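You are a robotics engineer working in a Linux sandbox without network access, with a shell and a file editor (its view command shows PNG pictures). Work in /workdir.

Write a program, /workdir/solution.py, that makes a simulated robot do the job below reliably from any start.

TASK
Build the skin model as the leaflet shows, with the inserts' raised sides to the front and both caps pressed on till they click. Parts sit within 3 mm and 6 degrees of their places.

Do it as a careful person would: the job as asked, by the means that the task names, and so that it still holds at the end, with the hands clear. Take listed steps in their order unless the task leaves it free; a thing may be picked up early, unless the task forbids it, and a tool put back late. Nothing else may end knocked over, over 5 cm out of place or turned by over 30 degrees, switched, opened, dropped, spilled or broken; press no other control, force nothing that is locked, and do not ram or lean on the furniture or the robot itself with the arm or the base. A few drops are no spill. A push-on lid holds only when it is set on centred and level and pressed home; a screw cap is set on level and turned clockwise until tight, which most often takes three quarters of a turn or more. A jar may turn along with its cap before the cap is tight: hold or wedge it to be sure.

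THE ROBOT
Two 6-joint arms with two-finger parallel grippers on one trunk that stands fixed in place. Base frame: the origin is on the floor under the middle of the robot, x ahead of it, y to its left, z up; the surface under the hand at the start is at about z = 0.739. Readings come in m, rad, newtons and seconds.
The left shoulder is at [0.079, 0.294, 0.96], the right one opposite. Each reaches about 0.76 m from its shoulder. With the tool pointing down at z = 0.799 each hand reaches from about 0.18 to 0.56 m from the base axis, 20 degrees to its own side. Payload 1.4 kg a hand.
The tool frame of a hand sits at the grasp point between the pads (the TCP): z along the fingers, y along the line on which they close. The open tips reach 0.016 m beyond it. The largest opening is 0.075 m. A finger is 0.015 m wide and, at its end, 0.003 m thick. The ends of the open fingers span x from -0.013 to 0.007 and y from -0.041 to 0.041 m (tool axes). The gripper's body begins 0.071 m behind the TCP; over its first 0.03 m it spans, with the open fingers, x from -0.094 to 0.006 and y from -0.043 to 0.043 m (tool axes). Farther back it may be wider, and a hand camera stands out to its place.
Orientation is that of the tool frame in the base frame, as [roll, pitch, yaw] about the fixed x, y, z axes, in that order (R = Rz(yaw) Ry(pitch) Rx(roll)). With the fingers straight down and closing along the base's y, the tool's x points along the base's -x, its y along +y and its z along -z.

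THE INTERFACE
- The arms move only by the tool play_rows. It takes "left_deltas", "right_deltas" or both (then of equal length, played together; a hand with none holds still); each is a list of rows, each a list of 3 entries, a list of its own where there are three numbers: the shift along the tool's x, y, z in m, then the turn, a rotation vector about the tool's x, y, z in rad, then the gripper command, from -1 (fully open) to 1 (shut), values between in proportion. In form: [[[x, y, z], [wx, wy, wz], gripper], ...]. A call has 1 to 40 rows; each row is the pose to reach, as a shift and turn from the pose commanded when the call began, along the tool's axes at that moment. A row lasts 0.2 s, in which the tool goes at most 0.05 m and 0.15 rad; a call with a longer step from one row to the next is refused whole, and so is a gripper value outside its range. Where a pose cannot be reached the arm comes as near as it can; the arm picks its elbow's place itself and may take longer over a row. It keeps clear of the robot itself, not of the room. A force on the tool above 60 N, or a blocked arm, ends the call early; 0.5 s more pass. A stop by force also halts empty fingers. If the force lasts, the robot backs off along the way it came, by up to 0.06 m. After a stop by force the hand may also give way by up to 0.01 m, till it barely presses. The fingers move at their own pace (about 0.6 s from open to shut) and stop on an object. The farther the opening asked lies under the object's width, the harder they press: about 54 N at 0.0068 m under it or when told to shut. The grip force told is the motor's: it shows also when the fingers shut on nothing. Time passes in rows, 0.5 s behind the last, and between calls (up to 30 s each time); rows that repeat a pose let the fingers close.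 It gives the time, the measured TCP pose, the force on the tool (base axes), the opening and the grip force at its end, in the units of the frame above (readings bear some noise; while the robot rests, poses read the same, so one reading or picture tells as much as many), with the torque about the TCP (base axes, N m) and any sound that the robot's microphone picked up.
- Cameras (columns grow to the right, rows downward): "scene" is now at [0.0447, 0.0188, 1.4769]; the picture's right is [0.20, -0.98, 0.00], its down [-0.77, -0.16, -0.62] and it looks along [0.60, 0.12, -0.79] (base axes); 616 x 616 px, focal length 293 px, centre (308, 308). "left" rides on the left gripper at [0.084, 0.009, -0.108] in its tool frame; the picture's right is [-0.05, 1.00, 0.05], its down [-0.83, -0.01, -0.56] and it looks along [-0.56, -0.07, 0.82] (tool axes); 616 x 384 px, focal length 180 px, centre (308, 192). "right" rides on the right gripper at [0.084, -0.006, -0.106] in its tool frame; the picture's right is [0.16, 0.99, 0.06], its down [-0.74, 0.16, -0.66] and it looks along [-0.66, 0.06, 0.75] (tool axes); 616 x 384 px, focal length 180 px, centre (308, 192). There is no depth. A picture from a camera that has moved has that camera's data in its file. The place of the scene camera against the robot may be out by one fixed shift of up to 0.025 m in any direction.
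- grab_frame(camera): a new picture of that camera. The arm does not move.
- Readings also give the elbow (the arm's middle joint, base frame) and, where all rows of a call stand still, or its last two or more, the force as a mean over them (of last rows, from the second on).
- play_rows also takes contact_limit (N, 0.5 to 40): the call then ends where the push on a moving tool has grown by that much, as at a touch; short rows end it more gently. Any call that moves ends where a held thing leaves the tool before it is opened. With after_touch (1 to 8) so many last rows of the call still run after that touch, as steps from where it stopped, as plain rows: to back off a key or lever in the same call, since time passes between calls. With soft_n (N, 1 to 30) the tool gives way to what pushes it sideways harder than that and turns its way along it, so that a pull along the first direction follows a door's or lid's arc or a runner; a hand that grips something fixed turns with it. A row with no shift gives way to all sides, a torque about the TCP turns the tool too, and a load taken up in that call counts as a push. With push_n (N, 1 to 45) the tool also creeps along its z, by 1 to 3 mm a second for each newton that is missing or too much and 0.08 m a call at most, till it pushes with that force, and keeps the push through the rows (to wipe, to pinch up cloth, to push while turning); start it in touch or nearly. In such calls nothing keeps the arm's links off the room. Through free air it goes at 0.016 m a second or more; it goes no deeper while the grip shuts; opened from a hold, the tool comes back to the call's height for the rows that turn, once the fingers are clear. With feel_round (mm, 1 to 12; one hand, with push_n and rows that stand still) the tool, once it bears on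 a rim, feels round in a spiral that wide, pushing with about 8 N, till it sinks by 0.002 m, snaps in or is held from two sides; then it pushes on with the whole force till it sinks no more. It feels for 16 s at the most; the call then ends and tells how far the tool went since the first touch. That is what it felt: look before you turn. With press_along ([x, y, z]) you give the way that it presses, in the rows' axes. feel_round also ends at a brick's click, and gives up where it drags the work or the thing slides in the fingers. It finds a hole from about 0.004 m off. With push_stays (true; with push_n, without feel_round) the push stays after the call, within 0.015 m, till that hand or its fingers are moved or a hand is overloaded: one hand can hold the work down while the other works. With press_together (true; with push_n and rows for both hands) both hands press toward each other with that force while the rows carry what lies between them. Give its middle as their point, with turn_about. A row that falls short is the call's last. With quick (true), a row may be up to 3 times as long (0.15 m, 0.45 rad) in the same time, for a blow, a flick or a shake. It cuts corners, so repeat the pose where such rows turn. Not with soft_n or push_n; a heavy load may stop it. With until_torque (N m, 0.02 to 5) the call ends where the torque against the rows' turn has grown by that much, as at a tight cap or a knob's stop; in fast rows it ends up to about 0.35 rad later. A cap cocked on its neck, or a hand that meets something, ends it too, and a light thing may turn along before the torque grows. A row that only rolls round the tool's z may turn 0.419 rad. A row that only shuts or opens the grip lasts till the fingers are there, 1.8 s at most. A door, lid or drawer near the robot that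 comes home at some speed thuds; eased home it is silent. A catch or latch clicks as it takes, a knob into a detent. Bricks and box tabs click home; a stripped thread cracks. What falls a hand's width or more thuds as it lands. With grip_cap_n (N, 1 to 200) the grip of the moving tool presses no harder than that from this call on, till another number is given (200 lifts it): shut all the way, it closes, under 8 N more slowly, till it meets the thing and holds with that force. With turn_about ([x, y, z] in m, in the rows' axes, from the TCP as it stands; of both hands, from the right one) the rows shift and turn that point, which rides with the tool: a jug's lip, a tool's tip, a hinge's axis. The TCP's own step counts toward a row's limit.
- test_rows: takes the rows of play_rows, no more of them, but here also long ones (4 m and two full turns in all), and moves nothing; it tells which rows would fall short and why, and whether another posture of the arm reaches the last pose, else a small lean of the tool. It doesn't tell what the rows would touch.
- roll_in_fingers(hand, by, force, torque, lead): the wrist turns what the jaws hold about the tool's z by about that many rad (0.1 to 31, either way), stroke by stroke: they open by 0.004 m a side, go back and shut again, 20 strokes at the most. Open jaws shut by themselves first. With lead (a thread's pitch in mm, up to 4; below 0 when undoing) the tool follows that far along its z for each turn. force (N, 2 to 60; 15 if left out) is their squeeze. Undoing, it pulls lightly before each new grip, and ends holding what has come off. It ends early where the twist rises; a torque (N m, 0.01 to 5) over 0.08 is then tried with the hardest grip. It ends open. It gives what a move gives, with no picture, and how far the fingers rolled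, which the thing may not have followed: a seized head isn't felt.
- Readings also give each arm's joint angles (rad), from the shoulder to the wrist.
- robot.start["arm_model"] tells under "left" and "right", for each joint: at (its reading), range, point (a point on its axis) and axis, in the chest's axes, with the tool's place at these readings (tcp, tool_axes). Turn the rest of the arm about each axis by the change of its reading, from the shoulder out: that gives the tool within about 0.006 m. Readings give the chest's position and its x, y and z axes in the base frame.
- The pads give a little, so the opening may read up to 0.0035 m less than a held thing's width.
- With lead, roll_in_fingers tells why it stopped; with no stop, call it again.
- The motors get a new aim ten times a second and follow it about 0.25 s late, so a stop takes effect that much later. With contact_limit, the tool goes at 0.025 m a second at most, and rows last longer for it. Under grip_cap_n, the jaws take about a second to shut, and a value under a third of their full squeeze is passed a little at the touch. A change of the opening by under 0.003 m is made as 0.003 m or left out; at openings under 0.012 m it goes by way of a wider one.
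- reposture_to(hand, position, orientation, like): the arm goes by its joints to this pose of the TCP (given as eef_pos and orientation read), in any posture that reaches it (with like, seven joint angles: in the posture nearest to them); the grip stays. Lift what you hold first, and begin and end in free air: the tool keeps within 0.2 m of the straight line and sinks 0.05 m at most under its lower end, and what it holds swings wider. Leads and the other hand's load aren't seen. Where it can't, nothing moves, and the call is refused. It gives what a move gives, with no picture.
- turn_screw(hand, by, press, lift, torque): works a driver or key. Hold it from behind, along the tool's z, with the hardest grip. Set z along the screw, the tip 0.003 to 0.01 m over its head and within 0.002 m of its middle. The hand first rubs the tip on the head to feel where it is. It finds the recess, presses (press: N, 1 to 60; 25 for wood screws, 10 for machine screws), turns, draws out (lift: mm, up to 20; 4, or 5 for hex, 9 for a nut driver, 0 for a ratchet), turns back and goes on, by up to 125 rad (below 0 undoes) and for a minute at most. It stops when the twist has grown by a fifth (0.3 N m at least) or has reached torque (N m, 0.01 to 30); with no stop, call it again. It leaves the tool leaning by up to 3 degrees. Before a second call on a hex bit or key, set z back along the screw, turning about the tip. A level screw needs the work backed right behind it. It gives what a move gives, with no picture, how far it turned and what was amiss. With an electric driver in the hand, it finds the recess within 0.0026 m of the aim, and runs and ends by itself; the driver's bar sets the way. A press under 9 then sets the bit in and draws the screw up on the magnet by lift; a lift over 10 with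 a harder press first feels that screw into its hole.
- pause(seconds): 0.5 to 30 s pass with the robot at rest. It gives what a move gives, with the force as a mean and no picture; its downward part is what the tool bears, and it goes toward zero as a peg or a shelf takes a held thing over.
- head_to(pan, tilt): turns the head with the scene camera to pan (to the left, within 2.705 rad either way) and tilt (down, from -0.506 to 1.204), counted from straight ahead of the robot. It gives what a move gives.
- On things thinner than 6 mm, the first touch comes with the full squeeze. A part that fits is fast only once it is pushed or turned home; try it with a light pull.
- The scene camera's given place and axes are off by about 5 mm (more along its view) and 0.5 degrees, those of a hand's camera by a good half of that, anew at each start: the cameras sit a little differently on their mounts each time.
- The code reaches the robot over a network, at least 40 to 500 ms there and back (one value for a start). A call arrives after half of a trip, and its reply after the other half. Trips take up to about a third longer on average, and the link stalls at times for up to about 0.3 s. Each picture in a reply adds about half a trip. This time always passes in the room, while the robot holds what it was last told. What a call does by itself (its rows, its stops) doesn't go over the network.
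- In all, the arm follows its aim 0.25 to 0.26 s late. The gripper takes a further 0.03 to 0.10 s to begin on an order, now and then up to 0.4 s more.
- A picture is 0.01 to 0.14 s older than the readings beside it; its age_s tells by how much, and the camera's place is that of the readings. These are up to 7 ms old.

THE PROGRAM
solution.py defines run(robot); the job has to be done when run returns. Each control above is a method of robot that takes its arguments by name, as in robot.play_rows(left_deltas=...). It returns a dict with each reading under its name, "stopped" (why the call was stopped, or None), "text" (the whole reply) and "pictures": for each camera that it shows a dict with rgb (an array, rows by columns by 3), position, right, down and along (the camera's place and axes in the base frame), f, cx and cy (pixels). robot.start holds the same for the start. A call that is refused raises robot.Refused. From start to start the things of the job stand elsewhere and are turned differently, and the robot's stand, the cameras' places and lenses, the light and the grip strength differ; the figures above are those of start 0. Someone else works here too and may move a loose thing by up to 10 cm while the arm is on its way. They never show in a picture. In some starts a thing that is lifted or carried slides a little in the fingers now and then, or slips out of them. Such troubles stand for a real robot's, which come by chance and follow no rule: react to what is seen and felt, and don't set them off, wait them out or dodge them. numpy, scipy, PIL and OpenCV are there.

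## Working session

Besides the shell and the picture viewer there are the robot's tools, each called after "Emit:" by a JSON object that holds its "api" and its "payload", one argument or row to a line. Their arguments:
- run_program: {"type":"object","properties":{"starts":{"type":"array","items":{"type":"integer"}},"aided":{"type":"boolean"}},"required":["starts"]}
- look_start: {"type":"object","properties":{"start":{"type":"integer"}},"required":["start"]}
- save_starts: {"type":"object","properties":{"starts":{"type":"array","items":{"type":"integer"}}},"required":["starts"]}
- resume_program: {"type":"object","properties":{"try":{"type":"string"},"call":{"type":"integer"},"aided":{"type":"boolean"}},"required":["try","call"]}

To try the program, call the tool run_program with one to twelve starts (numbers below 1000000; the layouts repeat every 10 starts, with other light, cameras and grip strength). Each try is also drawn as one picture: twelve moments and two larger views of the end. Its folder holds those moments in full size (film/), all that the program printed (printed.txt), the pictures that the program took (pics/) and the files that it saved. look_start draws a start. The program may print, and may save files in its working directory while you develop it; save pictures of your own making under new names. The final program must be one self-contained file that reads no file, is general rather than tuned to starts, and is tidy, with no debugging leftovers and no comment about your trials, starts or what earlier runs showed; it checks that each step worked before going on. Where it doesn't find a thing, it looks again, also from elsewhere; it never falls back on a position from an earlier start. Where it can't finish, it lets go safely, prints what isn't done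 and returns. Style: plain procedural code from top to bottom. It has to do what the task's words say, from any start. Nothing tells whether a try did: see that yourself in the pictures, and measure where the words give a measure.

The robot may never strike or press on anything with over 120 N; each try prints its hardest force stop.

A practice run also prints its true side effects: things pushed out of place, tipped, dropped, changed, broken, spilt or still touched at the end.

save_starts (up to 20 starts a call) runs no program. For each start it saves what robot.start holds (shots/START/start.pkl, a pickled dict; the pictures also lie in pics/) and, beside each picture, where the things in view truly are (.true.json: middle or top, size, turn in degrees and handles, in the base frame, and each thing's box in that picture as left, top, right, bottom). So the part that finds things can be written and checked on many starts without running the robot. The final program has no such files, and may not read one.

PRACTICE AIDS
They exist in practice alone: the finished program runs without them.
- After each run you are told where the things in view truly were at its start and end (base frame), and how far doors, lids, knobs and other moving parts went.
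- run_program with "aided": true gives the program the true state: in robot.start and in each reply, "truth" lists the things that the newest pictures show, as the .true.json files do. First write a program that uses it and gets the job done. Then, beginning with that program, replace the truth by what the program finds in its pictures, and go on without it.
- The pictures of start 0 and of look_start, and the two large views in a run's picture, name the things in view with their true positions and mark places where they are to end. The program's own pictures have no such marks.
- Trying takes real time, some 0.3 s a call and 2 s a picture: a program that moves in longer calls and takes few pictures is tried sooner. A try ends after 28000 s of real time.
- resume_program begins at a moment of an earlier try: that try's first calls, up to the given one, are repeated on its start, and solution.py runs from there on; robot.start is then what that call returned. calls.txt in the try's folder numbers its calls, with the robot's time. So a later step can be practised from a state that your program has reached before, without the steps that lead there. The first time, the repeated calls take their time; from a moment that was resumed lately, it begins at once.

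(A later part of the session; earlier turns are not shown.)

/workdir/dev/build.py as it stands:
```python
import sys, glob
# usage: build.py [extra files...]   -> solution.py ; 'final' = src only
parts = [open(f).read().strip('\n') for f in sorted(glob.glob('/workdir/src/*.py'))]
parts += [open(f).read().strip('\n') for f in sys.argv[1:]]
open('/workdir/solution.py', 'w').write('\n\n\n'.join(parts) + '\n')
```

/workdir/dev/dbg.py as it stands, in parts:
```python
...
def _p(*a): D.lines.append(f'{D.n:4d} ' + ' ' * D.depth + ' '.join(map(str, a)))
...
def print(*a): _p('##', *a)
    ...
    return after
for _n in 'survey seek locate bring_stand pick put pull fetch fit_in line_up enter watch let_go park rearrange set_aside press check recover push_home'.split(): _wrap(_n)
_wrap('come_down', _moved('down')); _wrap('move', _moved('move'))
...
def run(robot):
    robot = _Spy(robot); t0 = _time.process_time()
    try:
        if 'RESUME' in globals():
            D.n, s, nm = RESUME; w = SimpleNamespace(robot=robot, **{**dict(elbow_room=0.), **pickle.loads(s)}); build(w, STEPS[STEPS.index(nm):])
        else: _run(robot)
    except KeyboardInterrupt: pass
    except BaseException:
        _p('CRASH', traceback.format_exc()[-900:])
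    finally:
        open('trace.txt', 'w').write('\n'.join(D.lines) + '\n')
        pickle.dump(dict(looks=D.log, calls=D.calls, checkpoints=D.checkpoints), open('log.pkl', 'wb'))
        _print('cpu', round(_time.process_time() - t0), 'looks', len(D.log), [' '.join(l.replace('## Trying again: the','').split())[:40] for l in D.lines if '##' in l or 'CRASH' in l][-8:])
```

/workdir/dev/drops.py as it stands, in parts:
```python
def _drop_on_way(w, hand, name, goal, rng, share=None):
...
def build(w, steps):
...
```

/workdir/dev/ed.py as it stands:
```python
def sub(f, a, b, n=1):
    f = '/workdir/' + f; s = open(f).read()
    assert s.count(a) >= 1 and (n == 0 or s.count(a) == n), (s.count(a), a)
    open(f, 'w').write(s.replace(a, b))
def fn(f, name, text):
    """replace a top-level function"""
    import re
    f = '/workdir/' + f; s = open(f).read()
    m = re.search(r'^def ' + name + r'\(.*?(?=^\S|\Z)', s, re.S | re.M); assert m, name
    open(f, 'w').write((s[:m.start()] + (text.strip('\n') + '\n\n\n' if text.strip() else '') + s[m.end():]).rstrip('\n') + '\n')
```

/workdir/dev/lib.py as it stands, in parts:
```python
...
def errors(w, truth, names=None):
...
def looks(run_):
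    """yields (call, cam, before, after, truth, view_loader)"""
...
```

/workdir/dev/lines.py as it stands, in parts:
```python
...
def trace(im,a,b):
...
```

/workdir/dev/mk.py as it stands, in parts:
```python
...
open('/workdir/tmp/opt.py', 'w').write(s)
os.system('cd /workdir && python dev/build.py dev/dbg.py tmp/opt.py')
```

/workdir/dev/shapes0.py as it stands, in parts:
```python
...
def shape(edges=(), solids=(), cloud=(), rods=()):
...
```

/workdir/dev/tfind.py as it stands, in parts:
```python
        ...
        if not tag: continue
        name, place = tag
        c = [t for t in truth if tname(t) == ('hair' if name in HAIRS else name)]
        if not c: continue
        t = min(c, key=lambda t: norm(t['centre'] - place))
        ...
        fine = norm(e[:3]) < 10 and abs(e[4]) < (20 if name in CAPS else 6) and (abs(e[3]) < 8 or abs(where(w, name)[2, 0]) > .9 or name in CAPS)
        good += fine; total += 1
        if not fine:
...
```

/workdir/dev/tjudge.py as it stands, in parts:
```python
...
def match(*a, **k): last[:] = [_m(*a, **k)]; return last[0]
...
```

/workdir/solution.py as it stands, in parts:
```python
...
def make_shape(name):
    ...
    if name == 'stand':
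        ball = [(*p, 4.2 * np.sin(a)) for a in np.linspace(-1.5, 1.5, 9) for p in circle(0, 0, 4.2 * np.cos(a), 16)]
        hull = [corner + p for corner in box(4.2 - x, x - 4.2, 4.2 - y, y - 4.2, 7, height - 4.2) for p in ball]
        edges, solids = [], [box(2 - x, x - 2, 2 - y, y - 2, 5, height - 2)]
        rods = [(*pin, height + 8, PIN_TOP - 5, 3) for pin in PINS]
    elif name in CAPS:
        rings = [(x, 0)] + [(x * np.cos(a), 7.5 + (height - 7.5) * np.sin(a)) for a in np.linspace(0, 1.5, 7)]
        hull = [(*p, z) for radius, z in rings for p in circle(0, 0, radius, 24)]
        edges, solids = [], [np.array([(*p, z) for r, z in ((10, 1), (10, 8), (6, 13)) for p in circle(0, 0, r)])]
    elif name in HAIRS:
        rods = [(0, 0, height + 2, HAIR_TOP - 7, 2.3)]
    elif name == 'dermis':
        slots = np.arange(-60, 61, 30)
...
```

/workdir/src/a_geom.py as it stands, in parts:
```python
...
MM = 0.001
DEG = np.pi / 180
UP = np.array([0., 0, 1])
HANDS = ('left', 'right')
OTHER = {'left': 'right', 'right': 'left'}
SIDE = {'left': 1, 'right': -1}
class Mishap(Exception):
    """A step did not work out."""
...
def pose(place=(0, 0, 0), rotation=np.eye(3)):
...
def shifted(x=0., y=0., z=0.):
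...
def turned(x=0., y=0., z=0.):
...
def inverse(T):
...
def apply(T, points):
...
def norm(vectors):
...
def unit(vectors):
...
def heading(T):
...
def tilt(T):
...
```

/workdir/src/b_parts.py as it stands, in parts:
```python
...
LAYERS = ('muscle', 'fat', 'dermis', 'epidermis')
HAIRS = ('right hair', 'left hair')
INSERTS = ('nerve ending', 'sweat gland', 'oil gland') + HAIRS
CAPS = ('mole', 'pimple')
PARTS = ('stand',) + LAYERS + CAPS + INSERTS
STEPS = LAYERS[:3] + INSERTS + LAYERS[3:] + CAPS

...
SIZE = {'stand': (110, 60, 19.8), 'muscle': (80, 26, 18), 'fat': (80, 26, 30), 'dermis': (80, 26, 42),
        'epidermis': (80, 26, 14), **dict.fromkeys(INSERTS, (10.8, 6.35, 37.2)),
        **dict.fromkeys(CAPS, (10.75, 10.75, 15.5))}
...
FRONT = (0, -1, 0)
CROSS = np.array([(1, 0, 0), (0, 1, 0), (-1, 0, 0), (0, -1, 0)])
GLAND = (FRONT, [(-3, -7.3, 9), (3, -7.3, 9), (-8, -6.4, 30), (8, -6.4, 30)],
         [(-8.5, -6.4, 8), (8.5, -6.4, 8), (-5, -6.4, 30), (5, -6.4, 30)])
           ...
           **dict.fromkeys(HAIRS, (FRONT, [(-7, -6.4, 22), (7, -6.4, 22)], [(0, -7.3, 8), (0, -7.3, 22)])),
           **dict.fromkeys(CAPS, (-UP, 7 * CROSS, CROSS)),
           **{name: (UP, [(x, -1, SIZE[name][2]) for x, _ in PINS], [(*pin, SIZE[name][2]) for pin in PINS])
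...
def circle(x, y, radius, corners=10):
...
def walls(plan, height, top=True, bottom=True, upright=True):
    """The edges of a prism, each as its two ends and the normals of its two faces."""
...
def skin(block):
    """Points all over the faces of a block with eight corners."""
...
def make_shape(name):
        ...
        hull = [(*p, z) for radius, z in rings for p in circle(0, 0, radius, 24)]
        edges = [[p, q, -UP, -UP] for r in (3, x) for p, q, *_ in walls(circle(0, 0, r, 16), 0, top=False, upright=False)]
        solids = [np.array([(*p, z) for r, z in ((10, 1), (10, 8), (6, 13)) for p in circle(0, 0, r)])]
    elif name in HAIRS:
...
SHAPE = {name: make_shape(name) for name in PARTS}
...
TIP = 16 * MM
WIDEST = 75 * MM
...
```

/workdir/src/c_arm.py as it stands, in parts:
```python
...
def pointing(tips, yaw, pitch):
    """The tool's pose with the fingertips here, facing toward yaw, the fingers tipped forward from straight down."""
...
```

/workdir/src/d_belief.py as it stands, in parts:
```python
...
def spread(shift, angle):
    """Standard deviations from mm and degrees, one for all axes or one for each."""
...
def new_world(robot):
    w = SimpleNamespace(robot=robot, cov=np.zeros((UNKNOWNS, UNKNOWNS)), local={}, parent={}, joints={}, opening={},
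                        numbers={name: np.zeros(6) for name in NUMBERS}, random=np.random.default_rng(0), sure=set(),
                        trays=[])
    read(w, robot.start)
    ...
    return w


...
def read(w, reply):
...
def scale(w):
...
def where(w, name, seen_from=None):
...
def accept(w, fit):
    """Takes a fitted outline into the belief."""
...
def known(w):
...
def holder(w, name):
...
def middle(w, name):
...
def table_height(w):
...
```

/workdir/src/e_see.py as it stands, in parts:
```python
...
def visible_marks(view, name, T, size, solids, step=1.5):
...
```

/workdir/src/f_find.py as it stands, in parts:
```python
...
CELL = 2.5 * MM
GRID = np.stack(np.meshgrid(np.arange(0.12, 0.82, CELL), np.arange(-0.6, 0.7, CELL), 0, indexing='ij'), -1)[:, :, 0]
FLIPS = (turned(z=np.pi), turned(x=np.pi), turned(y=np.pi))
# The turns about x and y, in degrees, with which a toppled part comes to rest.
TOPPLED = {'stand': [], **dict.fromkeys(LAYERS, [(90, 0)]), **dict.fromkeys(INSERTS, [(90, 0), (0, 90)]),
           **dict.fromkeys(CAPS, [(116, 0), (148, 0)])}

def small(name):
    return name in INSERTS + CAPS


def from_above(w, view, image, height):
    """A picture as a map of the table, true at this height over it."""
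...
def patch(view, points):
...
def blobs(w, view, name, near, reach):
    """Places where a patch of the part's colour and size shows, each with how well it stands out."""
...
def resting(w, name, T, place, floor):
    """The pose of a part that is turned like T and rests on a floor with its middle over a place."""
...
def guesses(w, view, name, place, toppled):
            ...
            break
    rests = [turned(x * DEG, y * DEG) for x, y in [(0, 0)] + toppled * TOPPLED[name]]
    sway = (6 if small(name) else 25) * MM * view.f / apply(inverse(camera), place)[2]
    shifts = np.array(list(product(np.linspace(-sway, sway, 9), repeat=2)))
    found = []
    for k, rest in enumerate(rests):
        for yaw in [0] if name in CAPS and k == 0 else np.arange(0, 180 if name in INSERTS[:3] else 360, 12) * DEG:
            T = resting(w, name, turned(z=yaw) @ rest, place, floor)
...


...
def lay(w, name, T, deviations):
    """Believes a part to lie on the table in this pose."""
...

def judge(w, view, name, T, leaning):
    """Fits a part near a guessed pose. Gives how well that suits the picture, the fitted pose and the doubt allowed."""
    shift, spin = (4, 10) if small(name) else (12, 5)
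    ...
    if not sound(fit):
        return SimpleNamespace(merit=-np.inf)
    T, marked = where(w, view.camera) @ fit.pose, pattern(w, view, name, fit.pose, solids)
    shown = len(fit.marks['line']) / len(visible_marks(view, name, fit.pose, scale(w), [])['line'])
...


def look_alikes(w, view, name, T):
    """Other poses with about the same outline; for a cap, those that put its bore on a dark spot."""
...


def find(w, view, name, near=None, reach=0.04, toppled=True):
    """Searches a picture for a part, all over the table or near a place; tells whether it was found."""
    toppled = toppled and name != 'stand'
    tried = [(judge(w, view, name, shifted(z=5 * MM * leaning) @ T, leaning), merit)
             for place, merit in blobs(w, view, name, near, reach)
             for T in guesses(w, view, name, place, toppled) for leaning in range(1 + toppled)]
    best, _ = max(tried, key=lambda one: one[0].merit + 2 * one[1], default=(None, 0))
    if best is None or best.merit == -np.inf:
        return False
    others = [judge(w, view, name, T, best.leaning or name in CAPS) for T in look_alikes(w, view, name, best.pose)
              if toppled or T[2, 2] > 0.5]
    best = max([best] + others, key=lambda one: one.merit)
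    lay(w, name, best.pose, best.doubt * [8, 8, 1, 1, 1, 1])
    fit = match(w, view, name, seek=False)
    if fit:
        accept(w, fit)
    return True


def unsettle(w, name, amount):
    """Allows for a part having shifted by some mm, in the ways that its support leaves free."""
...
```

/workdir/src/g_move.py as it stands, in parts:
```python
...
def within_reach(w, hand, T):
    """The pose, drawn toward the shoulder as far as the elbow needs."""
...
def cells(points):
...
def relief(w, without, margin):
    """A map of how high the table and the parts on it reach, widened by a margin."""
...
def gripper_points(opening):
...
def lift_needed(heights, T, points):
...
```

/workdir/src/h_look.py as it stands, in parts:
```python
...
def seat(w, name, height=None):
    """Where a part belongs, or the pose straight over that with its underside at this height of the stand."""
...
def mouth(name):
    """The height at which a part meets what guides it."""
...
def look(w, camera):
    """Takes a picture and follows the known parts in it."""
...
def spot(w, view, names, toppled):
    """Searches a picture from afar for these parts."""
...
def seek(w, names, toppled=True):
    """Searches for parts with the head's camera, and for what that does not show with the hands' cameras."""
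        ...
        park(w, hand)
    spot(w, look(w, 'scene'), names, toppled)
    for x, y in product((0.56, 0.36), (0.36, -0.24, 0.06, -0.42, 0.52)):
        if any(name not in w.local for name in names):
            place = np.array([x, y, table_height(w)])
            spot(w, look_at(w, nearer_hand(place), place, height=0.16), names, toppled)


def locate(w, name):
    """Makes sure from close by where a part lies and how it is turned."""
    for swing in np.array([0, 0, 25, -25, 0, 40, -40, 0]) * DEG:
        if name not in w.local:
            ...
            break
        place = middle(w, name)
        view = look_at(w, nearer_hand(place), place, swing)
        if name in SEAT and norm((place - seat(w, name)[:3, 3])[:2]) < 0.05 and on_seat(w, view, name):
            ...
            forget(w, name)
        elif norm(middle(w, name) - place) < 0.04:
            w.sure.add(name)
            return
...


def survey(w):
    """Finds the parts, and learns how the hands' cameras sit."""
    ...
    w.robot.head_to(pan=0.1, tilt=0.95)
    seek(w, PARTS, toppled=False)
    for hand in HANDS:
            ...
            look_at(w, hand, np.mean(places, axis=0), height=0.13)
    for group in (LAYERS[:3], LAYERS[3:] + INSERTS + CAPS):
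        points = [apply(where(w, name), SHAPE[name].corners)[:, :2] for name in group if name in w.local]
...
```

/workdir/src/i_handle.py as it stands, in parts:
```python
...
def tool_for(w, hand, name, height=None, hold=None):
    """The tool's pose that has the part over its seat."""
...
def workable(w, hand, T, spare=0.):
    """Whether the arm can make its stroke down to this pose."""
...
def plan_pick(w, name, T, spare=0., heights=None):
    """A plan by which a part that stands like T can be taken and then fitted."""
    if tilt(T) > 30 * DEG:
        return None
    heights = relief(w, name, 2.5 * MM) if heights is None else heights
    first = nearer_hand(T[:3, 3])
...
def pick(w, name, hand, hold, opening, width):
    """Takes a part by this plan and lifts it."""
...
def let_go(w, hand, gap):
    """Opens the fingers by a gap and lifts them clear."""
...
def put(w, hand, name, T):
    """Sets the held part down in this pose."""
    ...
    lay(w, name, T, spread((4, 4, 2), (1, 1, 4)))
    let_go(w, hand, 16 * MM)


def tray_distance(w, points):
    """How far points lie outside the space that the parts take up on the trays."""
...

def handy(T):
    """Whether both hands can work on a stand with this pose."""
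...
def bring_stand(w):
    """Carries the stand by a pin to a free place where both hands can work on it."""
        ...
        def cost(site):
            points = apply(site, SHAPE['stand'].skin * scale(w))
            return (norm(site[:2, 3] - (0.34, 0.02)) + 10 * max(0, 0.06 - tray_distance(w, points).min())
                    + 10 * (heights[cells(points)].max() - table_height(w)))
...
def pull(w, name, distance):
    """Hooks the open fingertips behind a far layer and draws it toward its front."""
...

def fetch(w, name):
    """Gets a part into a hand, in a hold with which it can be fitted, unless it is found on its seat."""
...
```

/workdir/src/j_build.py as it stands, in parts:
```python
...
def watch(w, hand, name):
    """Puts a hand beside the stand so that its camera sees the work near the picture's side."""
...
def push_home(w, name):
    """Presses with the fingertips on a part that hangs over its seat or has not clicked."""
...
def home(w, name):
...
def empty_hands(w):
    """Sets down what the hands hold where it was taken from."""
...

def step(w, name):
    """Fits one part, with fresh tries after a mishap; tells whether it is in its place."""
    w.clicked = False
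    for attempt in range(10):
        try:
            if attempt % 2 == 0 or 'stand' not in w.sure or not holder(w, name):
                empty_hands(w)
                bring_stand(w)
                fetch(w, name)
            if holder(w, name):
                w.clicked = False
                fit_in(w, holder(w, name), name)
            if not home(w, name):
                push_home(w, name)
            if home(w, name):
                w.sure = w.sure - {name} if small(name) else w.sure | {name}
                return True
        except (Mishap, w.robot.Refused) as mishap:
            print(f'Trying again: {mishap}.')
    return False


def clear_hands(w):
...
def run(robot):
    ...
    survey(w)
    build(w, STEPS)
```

```bash
cd /workdir && cat > tmp/e1.py <<'EOF'
from ed import *
fn('src/f_find.py', 'look_alikes', '''def with_bore(w, view, name, T):
    """A cap has about the same outline in any pose: it has toppled if its dark bore shows."""
    centre, camera = pose(SHAPE[name].middle * scale(w)), inverse(where(w, view.camera))
    poses = [T @ centre @ turned(z=yaw * DEG) @ turned(x=roll * DEG) @ inverse(centre)
             for yaw in range(0, 360, 12) for roll in range(100, 180, 8)]
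    marked = [pattern(w, view, name, camera @ other, []) for other in poses]
    return poses[np.argmax(marked)] if max(marked) > 0.5 else T
''')
fn('src/f_find.py', 'find', '''def find(w, view, name, near=None, reach=0.04, toppled=True):
    """Searches a picture for a part, all over the table or near a place; tells whether it was found."""
    tilted = toppled and name in LAYERS + INSERTS
    centre = pose(SHAPE[name].middle * scale(w))
    found = [judge(w, view, name, shifted(z=5 * MM * leaning) @ T, leaning, 2 * merit)
             for place, merit in blobs(w, view, name, near, reach)
             for T in guesses(w, view, name, place, tilted) for leaning in range(1 + tilted)]
    found = sorted(filter(None, found), key=lambda one: -one.merit)[:1 + 3 * tilted]
    found += [judge(w, view, name, one.pose @ centre @ flip @ inverse(centre), one.leaning, one.bonus)
              for one in found for flip in FLIPS[:1 + 2 * tilted]]
    if not found:
        return False
    best = max(filter(None, found), key=lambda one: one.merit)
    T = with_bore(w, view, name, best.pose) if toppled and name in CAPS else best.pose
    lay(w, name, T, best.doubt * [8, 8, 1, 1, 1, 1])
    fit = match(w, view, name, seek=False)
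    if fit:
        accept(w, fit)
    return True
''')
sub('src/f_find.py', "def judge(w, view, name, T, leaning):\n    \"\"\"Fits a part near a guessed pose. Gives how well that suits the picture, the fitted pose and the doubt allowed.", "def judge(w, view, name, T, leaning, bonus):\n    \"\"\"Fits a part near a guessed pose, flat or leaning, and rates the result. Gives None for a bad fit.")
sub('src/f_find.py', "        return SimpleNamespace(merit=-np.inf)\n", "        return None\n")
s = open('src/f_find.py').read(); a = s.index("    T, marked = where(w, view.camera) @ fit.pose"); b = s.index("def with_bore")
s = s[:a] + '''    T = where(w, view.camera) @ fit.pose
    shown = len(fit.marks['line']) / len(visible_marks(view, name, fit.pose, scale(w), [])['line'])
    suits = fit.support + fit.colour + 0.5 * shown + 0.25 * pattern(w, view, name, fit.pose, solids)
    likely = bonus + 0.1 * T[2, 2] - 0.02 * T[1, 0] - 0.08 * leaning
    return SimpleNamespace(merit=suits + likely, pose=T, doubt=doubt, leaning=leaning, bonus=bonus)


''' + s[b:]
a = s.index("# The turns about x and y, in degrees"); b = s.index("\n\ndef small")
s = s[:a] + s[b:]
s = s.replace("""    rests = [turned(x * DEG, y * DEG) for x, y in [(0, 0)] + toppled * TOPPLED[name]]
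""", """    rests = [np.eye(4)] + toppled * ([turned(x=np.pi / 2)] + [turned(y=np.pi / 2)] * (name in INSERTS))
""").replace("for k, rest in enumerate(rests):", "for rest in rests:").replace("[0] if name in CAPS and k == 0 else", "[0] if name in CAPS else")
open('src/f_find.py', 'w').write(s)
sub('src/b_parts.py', """        edges = [[p, q, -UP, -UP] for r in (3, x) for p, q, *_ in walls(circle(0, 0, r, 16), 0, top=False, upright=False)]
        solids = [np.array(""", """        edges, solids = [], [np.array(""")
EOF
./py tmp/e1.py; ./py dev/tfind.py runs/019* runs/016_start14
cat > dev/tfind2.py <<'EOF'
# find on ordinary close looks of the logged runs: reports wrong orientation or leaning verdicts
exec(open('/workdir/dev/lib.py').read())
import re
total = bad = 0; bore = []
_wb = with_bore
def with_bore(w, v, name, T):
    global pattern
    p = pattern; vals = []
    pattern = lambda *a: (vals.append(p(*a)), vals[-1])[1]
    r = _wb(w, v, name, T); pattern = p; bore.append(round(float(max(vals)), 2)); return r
for r in sys.argv[1:]:
    lines = open(r + '/trace.txt').read().split('\n'); want = {}; name = None
    for l in lines:
        m = re.match(r'\s*(\d+)\s+locate (.*)', l)
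        if m: name = m[2].strip()
        m = re.match(r'\s*(\d+)\s+look [lr]', l)
        if m and name:
            if name not in want.values(): want[int(m[1])] = name
            name = None
    for n, cam, b, w, truth, load in looks(r):
        if n not in want: continue
        name = want[n]; v = load(); ok = find(w, v, name, middle(w, name)) or find(w, v, name, middle(w, name), .14); total += 1
        e = errors(w, truth, [name]).get(name) if ok else np.full(5, 99.)
        if e is not None and (abs(e[3]) > 6 or abs(e[4]) > 2): bad += 1; print(r, n, name, e.round())
print(bad, 'of', total, sorted(bore)[-6:])
EOF
(./py dev/tfind2.py runs/015* > tmp/o1 &  ./py dev/tfind2.py runs/016* > tmp/o2; wait; cat tmp/o1 tmp/o2)
```

```text
0 20 77 oil gland tilt 0 off 24 [ 10. -10.  -5.  -5.  27.]
1 20 81 oil gland tilt 0 off 0 [  -1.   -1.    5. -170.    5.]
2 20 160 muscle tilt 180 off 0 [   6.    2.    1.  180. -180.]
3 22 129 mole tilt 148 off 83 [ 2.  1. -2.  0. 24.]
4 22 145 pimple tilt 116 off 40 [nan nan nan nan nan]
5 22 147 pimple tilt 116 off 0 [-1.  3. -5.  0. 24.]
6 24 153 mole tilt 0 off 0 [ -0.   2.  -5.   0. 132.]
7 24 244 epidermis tilt 32 off 0 [  62.   72. -117.  -83.  -32.]
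8 24 246 epidermis tilt 32 off 0 [nan nan nan nan nan]
9 26 45 nerve ending tilt 68 off 0 [ 1. -2.  2.  1.  8.]
10 26 76 oil gland tilt 90 off 139 [nan nan nan nan nan]
11 26 111 left hair tilt 90 off 67 [nan nan nan nan nan]
12 26 114 left hair tilt 90 off 0 [  39.   -5.   -3. -178.    0.]
13 26 130 mole tilt 148 off 66 [   0.    2.    4.    0. -148.]
49 of 63 cpu 38
runs/015_start2 259 mole [ -9.   5.  -2.   0. 148.]
runs/015_start3 291 mole [  6.  17. -10.   0. 156.]
runs/015_start4 261 mole [ -8.   3.   4.   0. 156.]
runs/015_start6 269 mole [  2.  14.  -4.   0. 156.]
runs/015_start8 287 mole [  8.  11.  -5.   0. 164.]
5 of 75 [0.15, 0.89, 0.92, 0.96, 0.96, 0.99]
runs/016_start10 275 mole [ -9.   2.  -5.   0. 148.]
runs/016_start11 314 mole [ -2.   4.  -6.   0. 164.]
runs/016_start12 273 mole [ -9.   9.  -2.   0. 156.]
runs/016_start13 233 left hair [10. 16. -7.  7.  1.]
runs/016_start13 305 mole [  7.  15.  -6.   0. 164.]
runs/016_start17 279 mole [-10.  -4.  -9.   0. 164.]
runs/016_start9 282 mole [ -7.  14.  -6.   0. 164.]
7 of 85 [0.74, 0.77, 0.85, 0.92, 0.93, 0.97]
```

```bash
cd /workdir && cat > tmp/e1.py <<'EOF'
from ed import *
sub('src/b_parts.py', "(-UP, 7 * CROSS, CROSS)", "(-UP, np.r_[5.5 * RING, 7.5 * RING], np.r_[RING, RING])")
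sub('src/b_parts.py', "CROSS = np.array([(1, 0, 0), (0, 1, 0), (-1, 0, 0), (0, -1, 0)])\n", "RING = np.array([(np.cos(angle), np.sin(angle), 0) for angle in np.arange(0, 360, 30) * DEG])\n")
sub('dev/tfind2.py', "        if n not in want: continue\n", "        if n not in want or (os.environ.get('ONLY') and want[n] not in os.environ['ONLY']): continue\n")
sub('dev/tfind2.py', "bore.append(round(float(max(vals)), 2))", "bore.append(round(float(np.arctanh(max(vals)) + .75) / 10, 3))")
s = open('dev/tfind2.py').read(); blk = s[s.index('_wb = '):s.index('for r in sys')]
sub('dev/tfind.py', "for r in sys.argv", "bore = []\n" + blk + "for r in sys.argv")
sub('dev/tfind.py', "        name, place = tag\n", "        name, place = tag\n        if os.environ.get('ONLY') and name not in os.environ['ONLY']: continue\n")
sub('dev/tfind.py', "        good += fine", "        if name in CAPS and ok: print('   ', name, t['tilt'], bore[-1], end='')\n        good += fine")
EOF
./py tmp/e1.py; export ONLY="mole pimple"; ./py dev/tfind.py runs/019*;  ./py dev/tfind2.py runs/01[56]*
```

```text
    pimple 148 0.493    pimple 148 0.496    mole 148 0.4440 22 129 mole tilt 148 off 83 [ 2.  1. -2.  0. 24.]
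    mole 148 0.8721 22 145 pimple tilt 116 off 40 [nan nan nan nan nan]
    pimple 116 0.0852 22 147 pimple tilt 116 off 0 [   2.    6.   -6.    0. -116.]
    mole 0 0.075    mole 0 0.075    pimple 148 0.872    pimple 148 0.722    mole 148 0.0753 26 130 mole tilt 148 off 66 [   0.    2.    4.    0. -148.]
    mole 148 0.817    pimple 0 0.075    pimple 0 0.07510 of 14 cpu 2
0 of 21 [0.075, 0.075, 0.075, 0.075, 0.075, 0.075]
```

```bash
cd /workdir && cat > tmp/e1.py <<'EOF'
from ed import *
sub('src/f_find.py', "max(marked) > 0.5", "max(marked) > 0.8")
sub('src/d_belief.py', "random=np.random.default_rng(0), sure=set(),\n                        trays=[])", "random=np.random.default_rng(0), sure=set())")
sub('src/h_look.py', "    spot(w, look(w, 'scene'), names, toppled)\n", "    overview = look(w, 'scene')\n    spot(w, overview, names, toppled)\n")
sub('src/h_look.py', "height=0.16), names, toppled)\n", "height=0.16), names, toppled)\n    return overview\n")
sub('src/h_look.py', "        place = middle(w, name)\n        view = look_at", "        place, before = middle(w, name), where(w, name)\n        view = look_at")
sub('src/h_look.py', "        elif norm(middle(w, name) - place) < 0.04:\n", "        elif (norm(middle(w, name) - place) < 0.04\n              and np.diag(inverse(before) @ where(w, name))[2 * (name in CAPS):].min() > np.cos(30 * DEG)):\n")
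sub('src/h_look.py', "[0, 0, 25, -25, 0, 40, -40, 0]", "[0, 15, -15, 30, -30, 0, 45, -45, 0, 20]")
s = open('src/h_look.py').read(); a = s.index("    for group in (LAYERS[:3]")
s = s[:a] + "    w.room = free_room(w, overview)\n"
s = s.replace("    seek(w, PARTS, toppled=False)", "    overview = seek(w, PARTS, toppled=False)")
s = s.replace("def survey(w):", '''def free_room(w, view):
    """A map of how far each spot of the table is from the trays and from things that are not of the kit."""
    kit = np.zeros(view.rgb.shape[:2], np.float32)
    for name in known(w):
        kit[patch(view, apply(where(w, name, view.camera), 1.1 * SHAPE[name].skin))] = 1
    _, s, v, kit = cv2.split(from_above(w, view, np.dstack([view.hsv, kit]), 0))
    bare = (kit > 0) | ((s < np.median(s) + 0.2) & (v > 0.5 * np.median(v)))
    room = cv2.distanceTransform(cv2.medianBlur(np.uint8(bare), 3), cv2.DIST_L2, 3) * CELL
    for group in (LAYERS[:3], LAYERS[3:] + INSERTS + CAPS):
        points = [apply(where(w, name), SHAPE[name].corners)[:, :2] for name in group if name in w.local]
        if points:
            centre, size, angle = cv2.minAreaRect(np.float32(np.concatenate(points)))
            on_tray = apply(turned(z=-angle * DEG), GRID - (*centre, 0))[..., :2]
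            room = np.minimum(room, (np.abs(on_tray) - np.array(size) / 2).max(2) - TRAY_BORDER)
    return room


def survey(w):''')
s = s.replace("looking\n\n", "looking\n\nTRAY_BORDER = 45 * MM\n\n\n", 1)
open('src/h_look.py', 'w').write(s)
s = open('src/i_handle.py').read(); a = s.index("def tray_distance"); b = s.index("def handy")
s = s[:a] + s[b:]
s = s.replace("max(0, 0.06 - tray_distance(w, points).min())", "max(0, 15 * MM - w.room[cells(points)].min())")
s = s.replace("    let_go(w, hand, 16 * MM)", "    let_go(w, hand, 24 * MM)")
s = s[:s.index("def fetch")] + '''def any_holds(w, name):
    """Holds from all round a part's middle, each with the width between the fingers."""
    x, y, height = np.array(SIZE[name]) * MM * scale(w)
    ways = [(np.eye(4), 2 * y), (turned(x=np.pi / 2), height) if name in LAYERS else (turned(z=np.pi / 2), 2 * x)]
    return [(shifted(z=height / 2) @ way @ turned(y=angle * DEG) @ turned(z=roll) @ shifted(z=2 * MM - TIP), width)
            for (way, width), angle, roll in product(ways, range(0, 360, 5), (0, np.pi))]


def better_turns(name, T):
    """Turns in which to set down a part that lies like T, the most useful first.

    Best is upright, or so nearly that it falls upright; else laid out for the next hold to do that.
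    """
    def tipped(axis, short):
        return turned(*unit(np.cross(axis, UP)) * max(0, np.arccos(min(axis[2], 1)) - short * DEG)) @ pose(rotation=T[:3, :3])

    swings = [turned(z=swing * DEG) for swing in sorted(range(-160, 181, 20), key=abs)]
    if T[2, 2] > -0.5 or name in CAPS:
        facing = turned(z=-np.pi / 2 - heading(tipped(T[:3, 2], 0)))
        shorts = (0,) if T[2, 2] > 0.8 else (0, 5, 10) if name in INSERTS else (25, 40, 46, 51)
        yield from (swing @ facing @ tipped(T[:3, 2], short) for swing, short in product(swings, shorts))
    k = np.abs(T[2, :3]).argmax()
    flat = T if name in CAPS else tipped(T[:3, k] * np.sign(T[2, k]), 0)
    lying = [flat] if flat[2, 2] > -0.94 else [flat @ turned(y=np.pi / 2), flat @ turned(x=np.pi / 2), flat @ turned(x=1.3)]
    for rest, swing in product(lying, swings):
        yield swing @ turned(z=np.pi - np.arctan2(rest[1, 2], rest[0, 2])) @ rest


def plan_rearrangement(w, name):
    """A plan for taking a part that lies badly, and a pose on the free table in which it will lie better."""
    T, heights, around = where(w, name), relief(w, name, 2.5 * MM), relief(w, name, 30 * MM)
    rims = np.maximum(heights, table_height(w) + 10 * MM * (w.room < 15 * MM)) + 6 * MM
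    points = gripper_points(WIDEST)
    body = points[points[:, 2] < -50 * MM]

    def lift(hand, tool, opening):
        if not workable(w, hand, tool, 0.03) or apply(tool, body)[:, 0].min() < 0.15:
            return np.inf
        return max(lift_needed(heights, tool, gripper_points(opening)), lift_needed(rims, tool, body), 0)

    plans = [(hand, hold, width + slack * MM, width) for slack in (22, 10) for hand in HANDS
             for hold, width in any_holds(w, name) if lift(hand, T @ hold, width + slack * MM) < 2 * MM]
    sites = sorted(product((0.24, 0.28, 0.32, 0.36), (0.18, 0.24, 0.3, 0.36)), key=lambda site: norm(np.subtract(site, (0.29, 0.28))))
    for rest, (x, y), side in product(better_turns(name, T), sites, HANDS):
        goal = resting(w, name, rest, np.array([x, y * SIDE[side]]), table_height(w))
        under = cells(apply(goal, SHAPE[name].skin[::5] * scale(w)))
        if w.room[under].min() > 10 * MM and around[under].max() < table_height(w) + MM:
            for plan in sorted(plans, key=lambda plan: (T @ plan[1])[2, 2] + (goal @ plan[1])[2, 2] + 20 * (plan[3] - plan[2])):
                height = lift(side, goal @ plan[1], plan[3] + 24 * MM) if plan[0] == side else np.inf
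                if height < (22 if name in CAPS else 2) * MM:
                    return plan, shifted(z=height) @ goal
    raise Mishap(f'the {name} lies where the fingers cannot take it')


def fetch(w, name):
    """Gets a part into a hand, in a hold with which it can be fitted, unless it is found on its seat."""
    for _ in range(8):
        locate(w, name)
        if w.parent[name] == 'stand':
            return
        T = where(w, name)
        plan = plan_pick(w, name, T)
        if plan:
            return pick(w, name, *plan)
        pulls = (distance for distance in np.arange(0.005, 0.2, 0.01) if name in LAYERS and T[0, 3] > 0.53
                 and plan_pick(w, name, T @ shifted(y=-distance), 0.02, np.zeros(GRID.shape[:2])))
        distance = next(pulls, None)
        if distance:
            pull(w, name, distance + 18 * MM)
        else:
            w.sure.discard(name)
            plan, goal = plan_rearrangement(w, name)
            w.sure.add(name)
            pick(w, name, *plan)
            put(w, plan[0], name, goal)
            w.sure.discard(name)
    raise Mishap(f'the {name} could not be taken')
'''
open('src/i_handle.py', 'w').write(s)
EOF
./py tmp/e1.py
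cat > dev/tplan.py <<'EOF'
exec(open('/workdir/dev/lib.py').read())
rng = np.random.default_rng(int(sys.argv[1])); ims = []
for r in sys.argv[2:]:
    L = list(looks(r)); v = L[0][5](); room = free_room(L[2][3], v)
    cp = pickle.load(open(r + '/log.pkl', 'rb'))['checkpoints']
    for n, (name, s) in cp.items():
        if name in ('sweat gland', 'oil gland', 'pimple', 'muscle', 'left hair'): continue
        w = SimpleNamespace(**pickle.loads(s)); w.room = room
        rest = turned(x=148 * DEG) if name in CAPS else [np.eye(4), turned(x=np.pi / 2), turned(x=-np.pi / 2), turned(y=np.pi / 2), turned(y=np.pi)][rng.integers(5 if name in INSERTS else 3)]
        place = middle(w, name) + np.r_[rng.uniform(-.03, 0), rng.uniform(-.01, .01), 0]
        lay(w, name, resting(w, name, turned(z=rng.uniform(0, 7)) @ rest, place, table_height(w) + 3 * MM), spread(1, 1))
        out = f'{r[-2:]} {name[:6]} '; t0 = time.process_time()
        for k in range(6):
            T = where(w, name); out += f'[{T[0,3]:.2f} {T[1,3]:.2f} t{tilt(T)/DEG:.0f} y{heading(T)/DEG:.0f}]'
            if plan_pick(w, name, T): out += ' OK'; break
            try: plan, goal = plan_rearrangement(w, name)
            except Mishap: out += ' NONE'; break
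            out += f' {plan[0][0]}{180 - tilt(T @ plan[1])/DEG:.0f}>{180 - tilt(goal @ plan[1])/DEG:.0f}(t{tilt(goal)/DEG:.0f}) '
            if tilt(goal) < 55 * DEG: goal = turned(*unit(np.cross(goal[:3, 2], UP)) * tilt(goal)) @ pose(rotation=goal[:3, :3]) + pose(goal[:3, 3]) - np.eye(4)
            lay(w, name, resting(w, name, goal, goal[:3, 3], table_height(w)), spread(1, 1))
        print(out, f'{time.process_time() - t0:.0f}s')
EOF
(./py dev/tplan.py 0 runs/016_start{9,10} > tmp/o1 &  ./py dev/tplan.py 1 runs/016_start{12,14} > tmp/o2; wait; cat tmp/o1 tmp/o2)
```

```text
t9 fat [0.53 0.33 t90 y7] l25>49(t46) [0.35 0.30 t0 y-90] OK 0s
t9 dermis [0.64 0.36 t90 y-117] l30>56(t40) [0.29 0.30 t0 y-90] OK 0s
t9 nerve  [0.47 -0.21 t180 y147] r50>40(t90) [0.31 -0.30 t90 y90] r0>0(t90) [0.31 -0.30 t90 y90] r0>0(t90) [0.31 -0.30 t90 y90] r0>0(t90) [0.31 -0.30 t90 y90] r0>0(t90) [0.31 -0.30 t90 y90] r0>0(t90)  9s
t9 right  [0.50 -0.10 t90 y13] r5>5(t90) [0.31 -0.20 t90 y140] r0>0(t90) [0.31 -0.30 t90 y180] r0>0(t90) [0.31 -0.30 t90 y180] r0>0(t90) [0.31 -0.30 t90 y180] r0>0(t90) [0.31 -0.30 t90 y180] r0>0(t90)  9s
t9 epider [0.61 -0.15 t90 y-143] r30>51(t46) [0.36 -0.30 t0 y-90] OK 0s
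t9 mole [0.53 -0.15 t148 y11] l37>37(t148) [0.29 0.30 t148 y-90] l2>2(t148) [0.29 0.30 t148 y-90] l2>2(t148) [0.29 0.30 t148 y-90] l2>2(t148) [0.29 0.30 t148 y-90] l2>2(t148) [0.29 0.30 t148 y-90] l2>2(t148)  11s
10 fat [0.51 0.37 t90 y-100] l30>51(t46) [0.31 0.36 t0 y-90] OK 0s
10 dermis [0.61 0.38 t0 y33] OK 0s
10 nerve  [0.44 -0.18 t90 y-84] r40>45(t5) [0.28 -0.30 t0 y-90] OK 0s
10 right  [0.52 -0.09 t90 y-149] r45>45(t0) [0.28 -0.30 t0 y-90] OK 0s
10 epider [0.60 -0.17 t90 y-3] r20>53(t40) [0.28 -0.30 t0 y-90] OK 0s
10 mole [0.54 -0.16 t148 y-131] r2>2(t148) [0.29 -0.30 t148 y-90] r2>2(t148) [0.29 -0.30 t148 y-90] r2>2(t148) [0.29 -0.30 t148 y-90] r2>2(t148) [0.29 -0.30 t148 y-90] r2>2(t148) [0.29 -0.30 t148 y-90] r2>2(t148)  10s
12 fat [0.53 0.37 t90 y20] l0>50(t40) [0.29 0.30 t0 y-90] OK 0s
12 dermis [0.60 0.39 t90 y-28] l20>53(t40) [0.25 0.30 t0 y-90] OK 0s
12 nerve  [0.42 -0.23 t90 y-58] r45>40(t5) [0.24 -0.30 t0 y-90] OK 0s
12 right  [0.48 -0.16 t90 y-44] r0>0(t90) [0.31 -0.26 t90 y50] r0>0(t90) [0.32 -0.30 t90 y90] r0>0(t90) [0.32 -0.30 t90 y90] r0>0(t90) [0.32 -0.30 t90 y90] r0>0(t90) [0.32 -0.30 t90 y90] r0>0(t90)  8s
12 epider [0.57 -0.22 t0 y162] OK 0s
12 mole [0.49 -0.19 t148 y-59] r2>2(t148) [0.29 -0.30 t148 y-90] r2>2(t148) [0.29 -0.30 t148 y-90] r2>2(t148) [0.29 -0.30 t148 y-90] r2>2(t148) [0.29 -0.30 t148 y-90] r2>2(t148) [0.29 -0.30 t148 y-90] r2>2(t148)  7s
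14 fat [0.44 0.41 t0 y33] OK 0s
14 dermis [0.56 0.41 t90 y111] l0>50(t40) [0.25 0.30 t0 y90] OK 0s
14 nerve  [0.42 -0.21 t180 y27] r40>34(t106) [0.31 -0.30 t106 y90] r6>10(t90) [0.32 -0.30 t90 y90] r0>0(t90) [0.32 -0.30 t90 y90] r0>0(t90) [0.32 -0.30 t90 y90] r0>0(t90) [0.32 -0.30 t90 y90] r0>0(t90)  10s
14 right  [0.50 -0.09 t90 y-114] r0>0(t90) [0.32 -0.30 t90 y-90] r0>0(t90) [0.32 -0.30 t90 y-90] r0>0(t90) [0.32 -0.30 t90 y-90] r0>0(t90) [0.32 -0.30 t90 y-90] r0>0(t90) [0.32 -0.30 t90 y-90] r0>0(t90)  8s
14 epider [0.59 -0.15 t0 y-148] OK 0s
```

```bash
cd /workdir && cat > tmp/t2.py <<'EOF'
exec(open('/workdir/dev/lib.py').read())
w = SimpleNamespace(**pickle.loads([s for n, (name, s) in pickle.load(open('runs/016_start9/log.pkl', 'rb'))['checkpoints'].items() if name == 'left hair'][0]))
pts = gripper_points(WIDEST); body = pts[pts[:, 2] < -.05]
print('lean direction of the tool body 0..330 (0 = away from robot); C camera under ok, B bulge under ok, lower case = near the beam')
for x in (.22, .26, .3, .34, .38):
    print(x, end=' ')
    for y in (-.16, -.22, -.3, -.38):
        s = ''
        for p, c in ((44, 'C'), (-48, 'B')):
            for d in range(0, 360, 30):
                T = pointing((x, y, table_height(w) + (.006 if p > 0 else .02)), (d + 180 * (p > 0)) * DEG, p * DEG); P = apply(T, body)
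                s += '.' if not workable(w, 'right', T, .03) else c if P[P[:, 2] > .80][:, 0].min() > .145 else c.lower()
            s += ' '
        print(y, s, end='| ')
    print()
EOF
./py tmp/t2.py
```

```text
lean direction of the tool body 0..330 (0 = away from robot); C camera under ok, B bulge under ok, lower case = near the beam
0.22 -0.16 .....c...CC. BBBBbbb..BBB | -0.22 .....c...C.. BBBBbb...BBB | -0.3 ....c...c... BBBBb...bBBB | -0.38 ...C...c.... BBBB...bbBBB | 
0.26 -0.16 .....cc..CC. B..Bbb...BBB | -0.22 .....c...C.. BBBBbb..bBBB | -0.3 ....C...C... BBBBb...bBBB | -0.38 ...C...cC... BBBBb..bbBBB | 
0.3 -0.16 .....cccCCC. ...BBb...BBB | -0.22 ....Cc..CC.. ..BBBb..BBBB | -0.3 ....C...C... .BBBB...BBBB | -0.38 ...CC..cC... .BBBB..bBBB. | 
0.34 -0.16 ....CCCCCC.. ...BBb...BB. | -0.22 ....CCCCCC.. ...BBb..BBB. | -0.3 ....CCCCC... ..BBB...BBB. | -0.38 ...CCCCCC... ..BBB..bBB.. | 
0.38 -0.16 ....CCCCCC.. ...BBB...BB. | -0.22 ....CCCCCC.. ...BBB..BBB. | -0.3 ...CCCCCCC.. ..BBB...BBB. | -0.38 ...CCCCCC... ..BBB...BB.. | 
```

```bash
cd /workdir && cat > tmp/e1.py <<'EOF'
from ed import *
sub('src/i_handle.py', """    def lift(hand, tool, opening):
        if not workable(w, hand, tool, 0.03) or apply(tool, body)[:, 0].min() < 0.15:
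""", """    def lift(hand, tool, opening, spare=0.03):
        if not workable(w, hand, tool, spare) or near_trunk(apply(tool, body)):
""")
sub('src/i_handle.py', "def plan_rearrangement", """def near_trunk(points):
    return ((points[:, 0] < 0.15) & (points[:, 2] > 0.8)).any()


def plan_rearrangement""")
sub('src/i_handle.py', """        if w.room[under].min() > 10 * MM and around[under].max() < table_height(w) + MM:
""", """        next_hold = pointing((x, y * SIDE[side], table_height(w) + 8 * MM), np.arctan2(-goal[1, 2], -goal[0, 2]), 43 * DEG)
        if (w.room[under].min() > 10 * MM and around[under].max() < table_height(w) + MM
                and (goal[2, 2] > 0.5 or lift(side, next_hold, WIDEST, 0.12) < 2 * MM)):
""")
sub('src/i_handle.py', "(22 if name in CAPS else 2)", "(30 if name in CAPS else 2)")
sub('src/i_handle.py', "        yield swing @ turned(z=np.pi - np.arctan2(rest[1, 2], rest[0, 2])) @ rest", "        yield swing @ rest")
sub('src/i_handle.py', "(0.29, 0.28)", "(0.3, 0.26)")
EOF
./py tmp/e1.py; (./py dev/tplan.py 0 runs/016_start{9,10,11} > tmp/o1 &  ./py dev/tplan.py 1 runs/016_start{12,14,13} > tmp/o2; wait; cat tmp/o1 tmp/o2 | grep -v "OK 0s")
```

```text
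t9 nerve  [0.47 -0.21 t180 y147] r50>40(t90) [0.29 -0.27 t90 y167] r40>45(t5) [0.36 -0.24 t0 y-90] OK 1s
t9 right  [0.50 -0.10 t90 y13] r5>5(t90) [0.23 -0.15 t90 y-67] r45>45(t0) [0.28 -0.30 t0 y-90] OK 1s
11 dermis [0.65 0.32 t0 y-110] NONE 0s
11 epider [0.61 -0.24 t90 y93] NONE 0s
11 mole [0.52 -0.22 t148 y80] r2>2(t148) [0.28 -0.17 t148 y20] r43>54(t51) [0.25 -0.24 t0 y-90] OK 2s
12 right  [0.48 -0.16 t90 y-44] r0>0(t90) [0.29 -0.33 t90 y16] r40>45(t5) [0.36 -0.36 t0 y-90] OK 1s
14 nerve  [0.42 -0.21 t180 y27] r40>34(t106) [0.34 -0.27 t106 y27] l36>20(t90) [0.34 0.21 t90 y27] l35>45(t10) [0.36 0.24 t0 y-90] OK 6s
14 right  [0.50 -0.09 t90 y-114] r0>0(t90) [0.39 -0.25 t90 y-114] r45>45(t0) [0.24 -0.24 t0 y-90] OK 1s
13 right  [0.52 -0.33 t90 y-44] r0>0(t90) [0.28 -0.40 t90 y-4] r40>45(t5) [0.36 -0.24 t0 y-90] OK 1s
```

```bash
cd /workdir && cat > tmp/e1.py <<'EOF'
from ed import *
fn('src/j_build.py', 'step', '''def step(w, name):
    """Fits one part, with fresh tries after a mishap; tells whether it is in its place."""
    w.clicked, tries_in_this_hold = False, 0
    for _ in range(6):
        try:
            if tries_in_this_hold != 1 or 'stand' not in w.sure or not holder(w, name):
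                tries_in_this_hold = 0
                empty_hands(w)
                bring_stand(w)
                fetch(w, name)
            if holder(w, name):
                w.clicked, tries_in_this_hold = False, tries_in_this_hold + 1
                fit_in(w, holder(w, name), name)
            if not home(w, name):
                push_home(w, name)
            if home(w, name):
                w.sure = w.sure - {name} if small(name) else w.sure | {name}
                return True
        except (Mishap, w.robot.Refused) as mishap:
            print(f'Trying again: {mishap}.')
    return False
''')
fn('src/j_build.py', 'build', '''def build(w, missing):
    """Works through the leaflet's stages. A part that fails is tried again after the others of its stage."""
    for stage in STAGES:
        for name in stage * 2:
            if name in missing and step(w, name):
                missing.remove(name)
        if any(name in missing for name in stage):
            break
    clear_hands(w)
    print(f'Not fitted: {", ".join(missing)}.' if missing else 'The skin model is built.')
''')
sub('src/j_build.py', "    build(w, STEPS)", "    build(w, [name for stage in STAGES for name in stage])")
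sub('src/b_parts.py', "STEPS = LAYERS[:3] + INSERTS + LAYERS[3:] + CAPS", "STAGES = (('muscle',), ('fat',), ('dermis',), INSERTS, ('epidermis',), CAPS)")
sub('dev/dbg.py', "build(w, STEPS[STEPS.index(nm):])", "STEPS = list(sum(STAGES, ())); hasattr(w, 'room') or setattr(w, 'room', np.min([(np.abs(apply(inverse(T), GRID))[..., :2] - h).max(2) - .045 for T, h in w.trays], 0)); build(w, STEPS[STEPS.index(nm):])")
sub('dev/dbg.py', "let_go park rearrange", "let_go park plan_rearrangement")
EOF
./py tmp/e1.py; sed -n '1,13p' dev/drops.py > dev/drop1.py; cat >> dev/drop1.py <<'EOF'
_fit_in = fit_in; _dropped = set(); _rng = []
def fit_in(w, hand, name):
    if not _rng:
        _rng.append(np.random.default_rng(int(abs(w.joints['left'][0]) * 1e6) % 9999)); r = _rng[0]
        _rng.append([r.choice(LAYERS), r.choice(INSERTS[:3]), r.choice(HAIRS), r.choice(CAPS)])
    if name in _rng[1] and name not in _dropped:
        _dropped.add(name); _p('==== DROP', name)
        if SIDE[hand] * (where(w, hand)[1, 3] - middle(w, 'stand')[1]) > 0: watch(w, OTHER[hand], name)
        _drop_on_way(w, hand, name, within_reach(w, hand, tool_for(w, hand, name, mouth(name) + 22)), _rng[0], _rng[0].uniform(.05, .45))
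    _fit_in(w, hand, name)
EOF
head -14 dev/drop1.py | tail -4; ./py dev/mk.py extra=dev/drop1.py
```

```text
    try: travel(w, hand, goal)
    finally: play = real
def build(w, steps):
_fit_in = fit_in; _dropped = set(); _rng = []
```

```bash
cd /workdir && sed -i '13d' dev/drop1.py && ./py dev/mk.py extra=dev/drop1.py && ./py -c "import ast;ast.parse(open('solution.py').read())"
```

```text
(no output)
```

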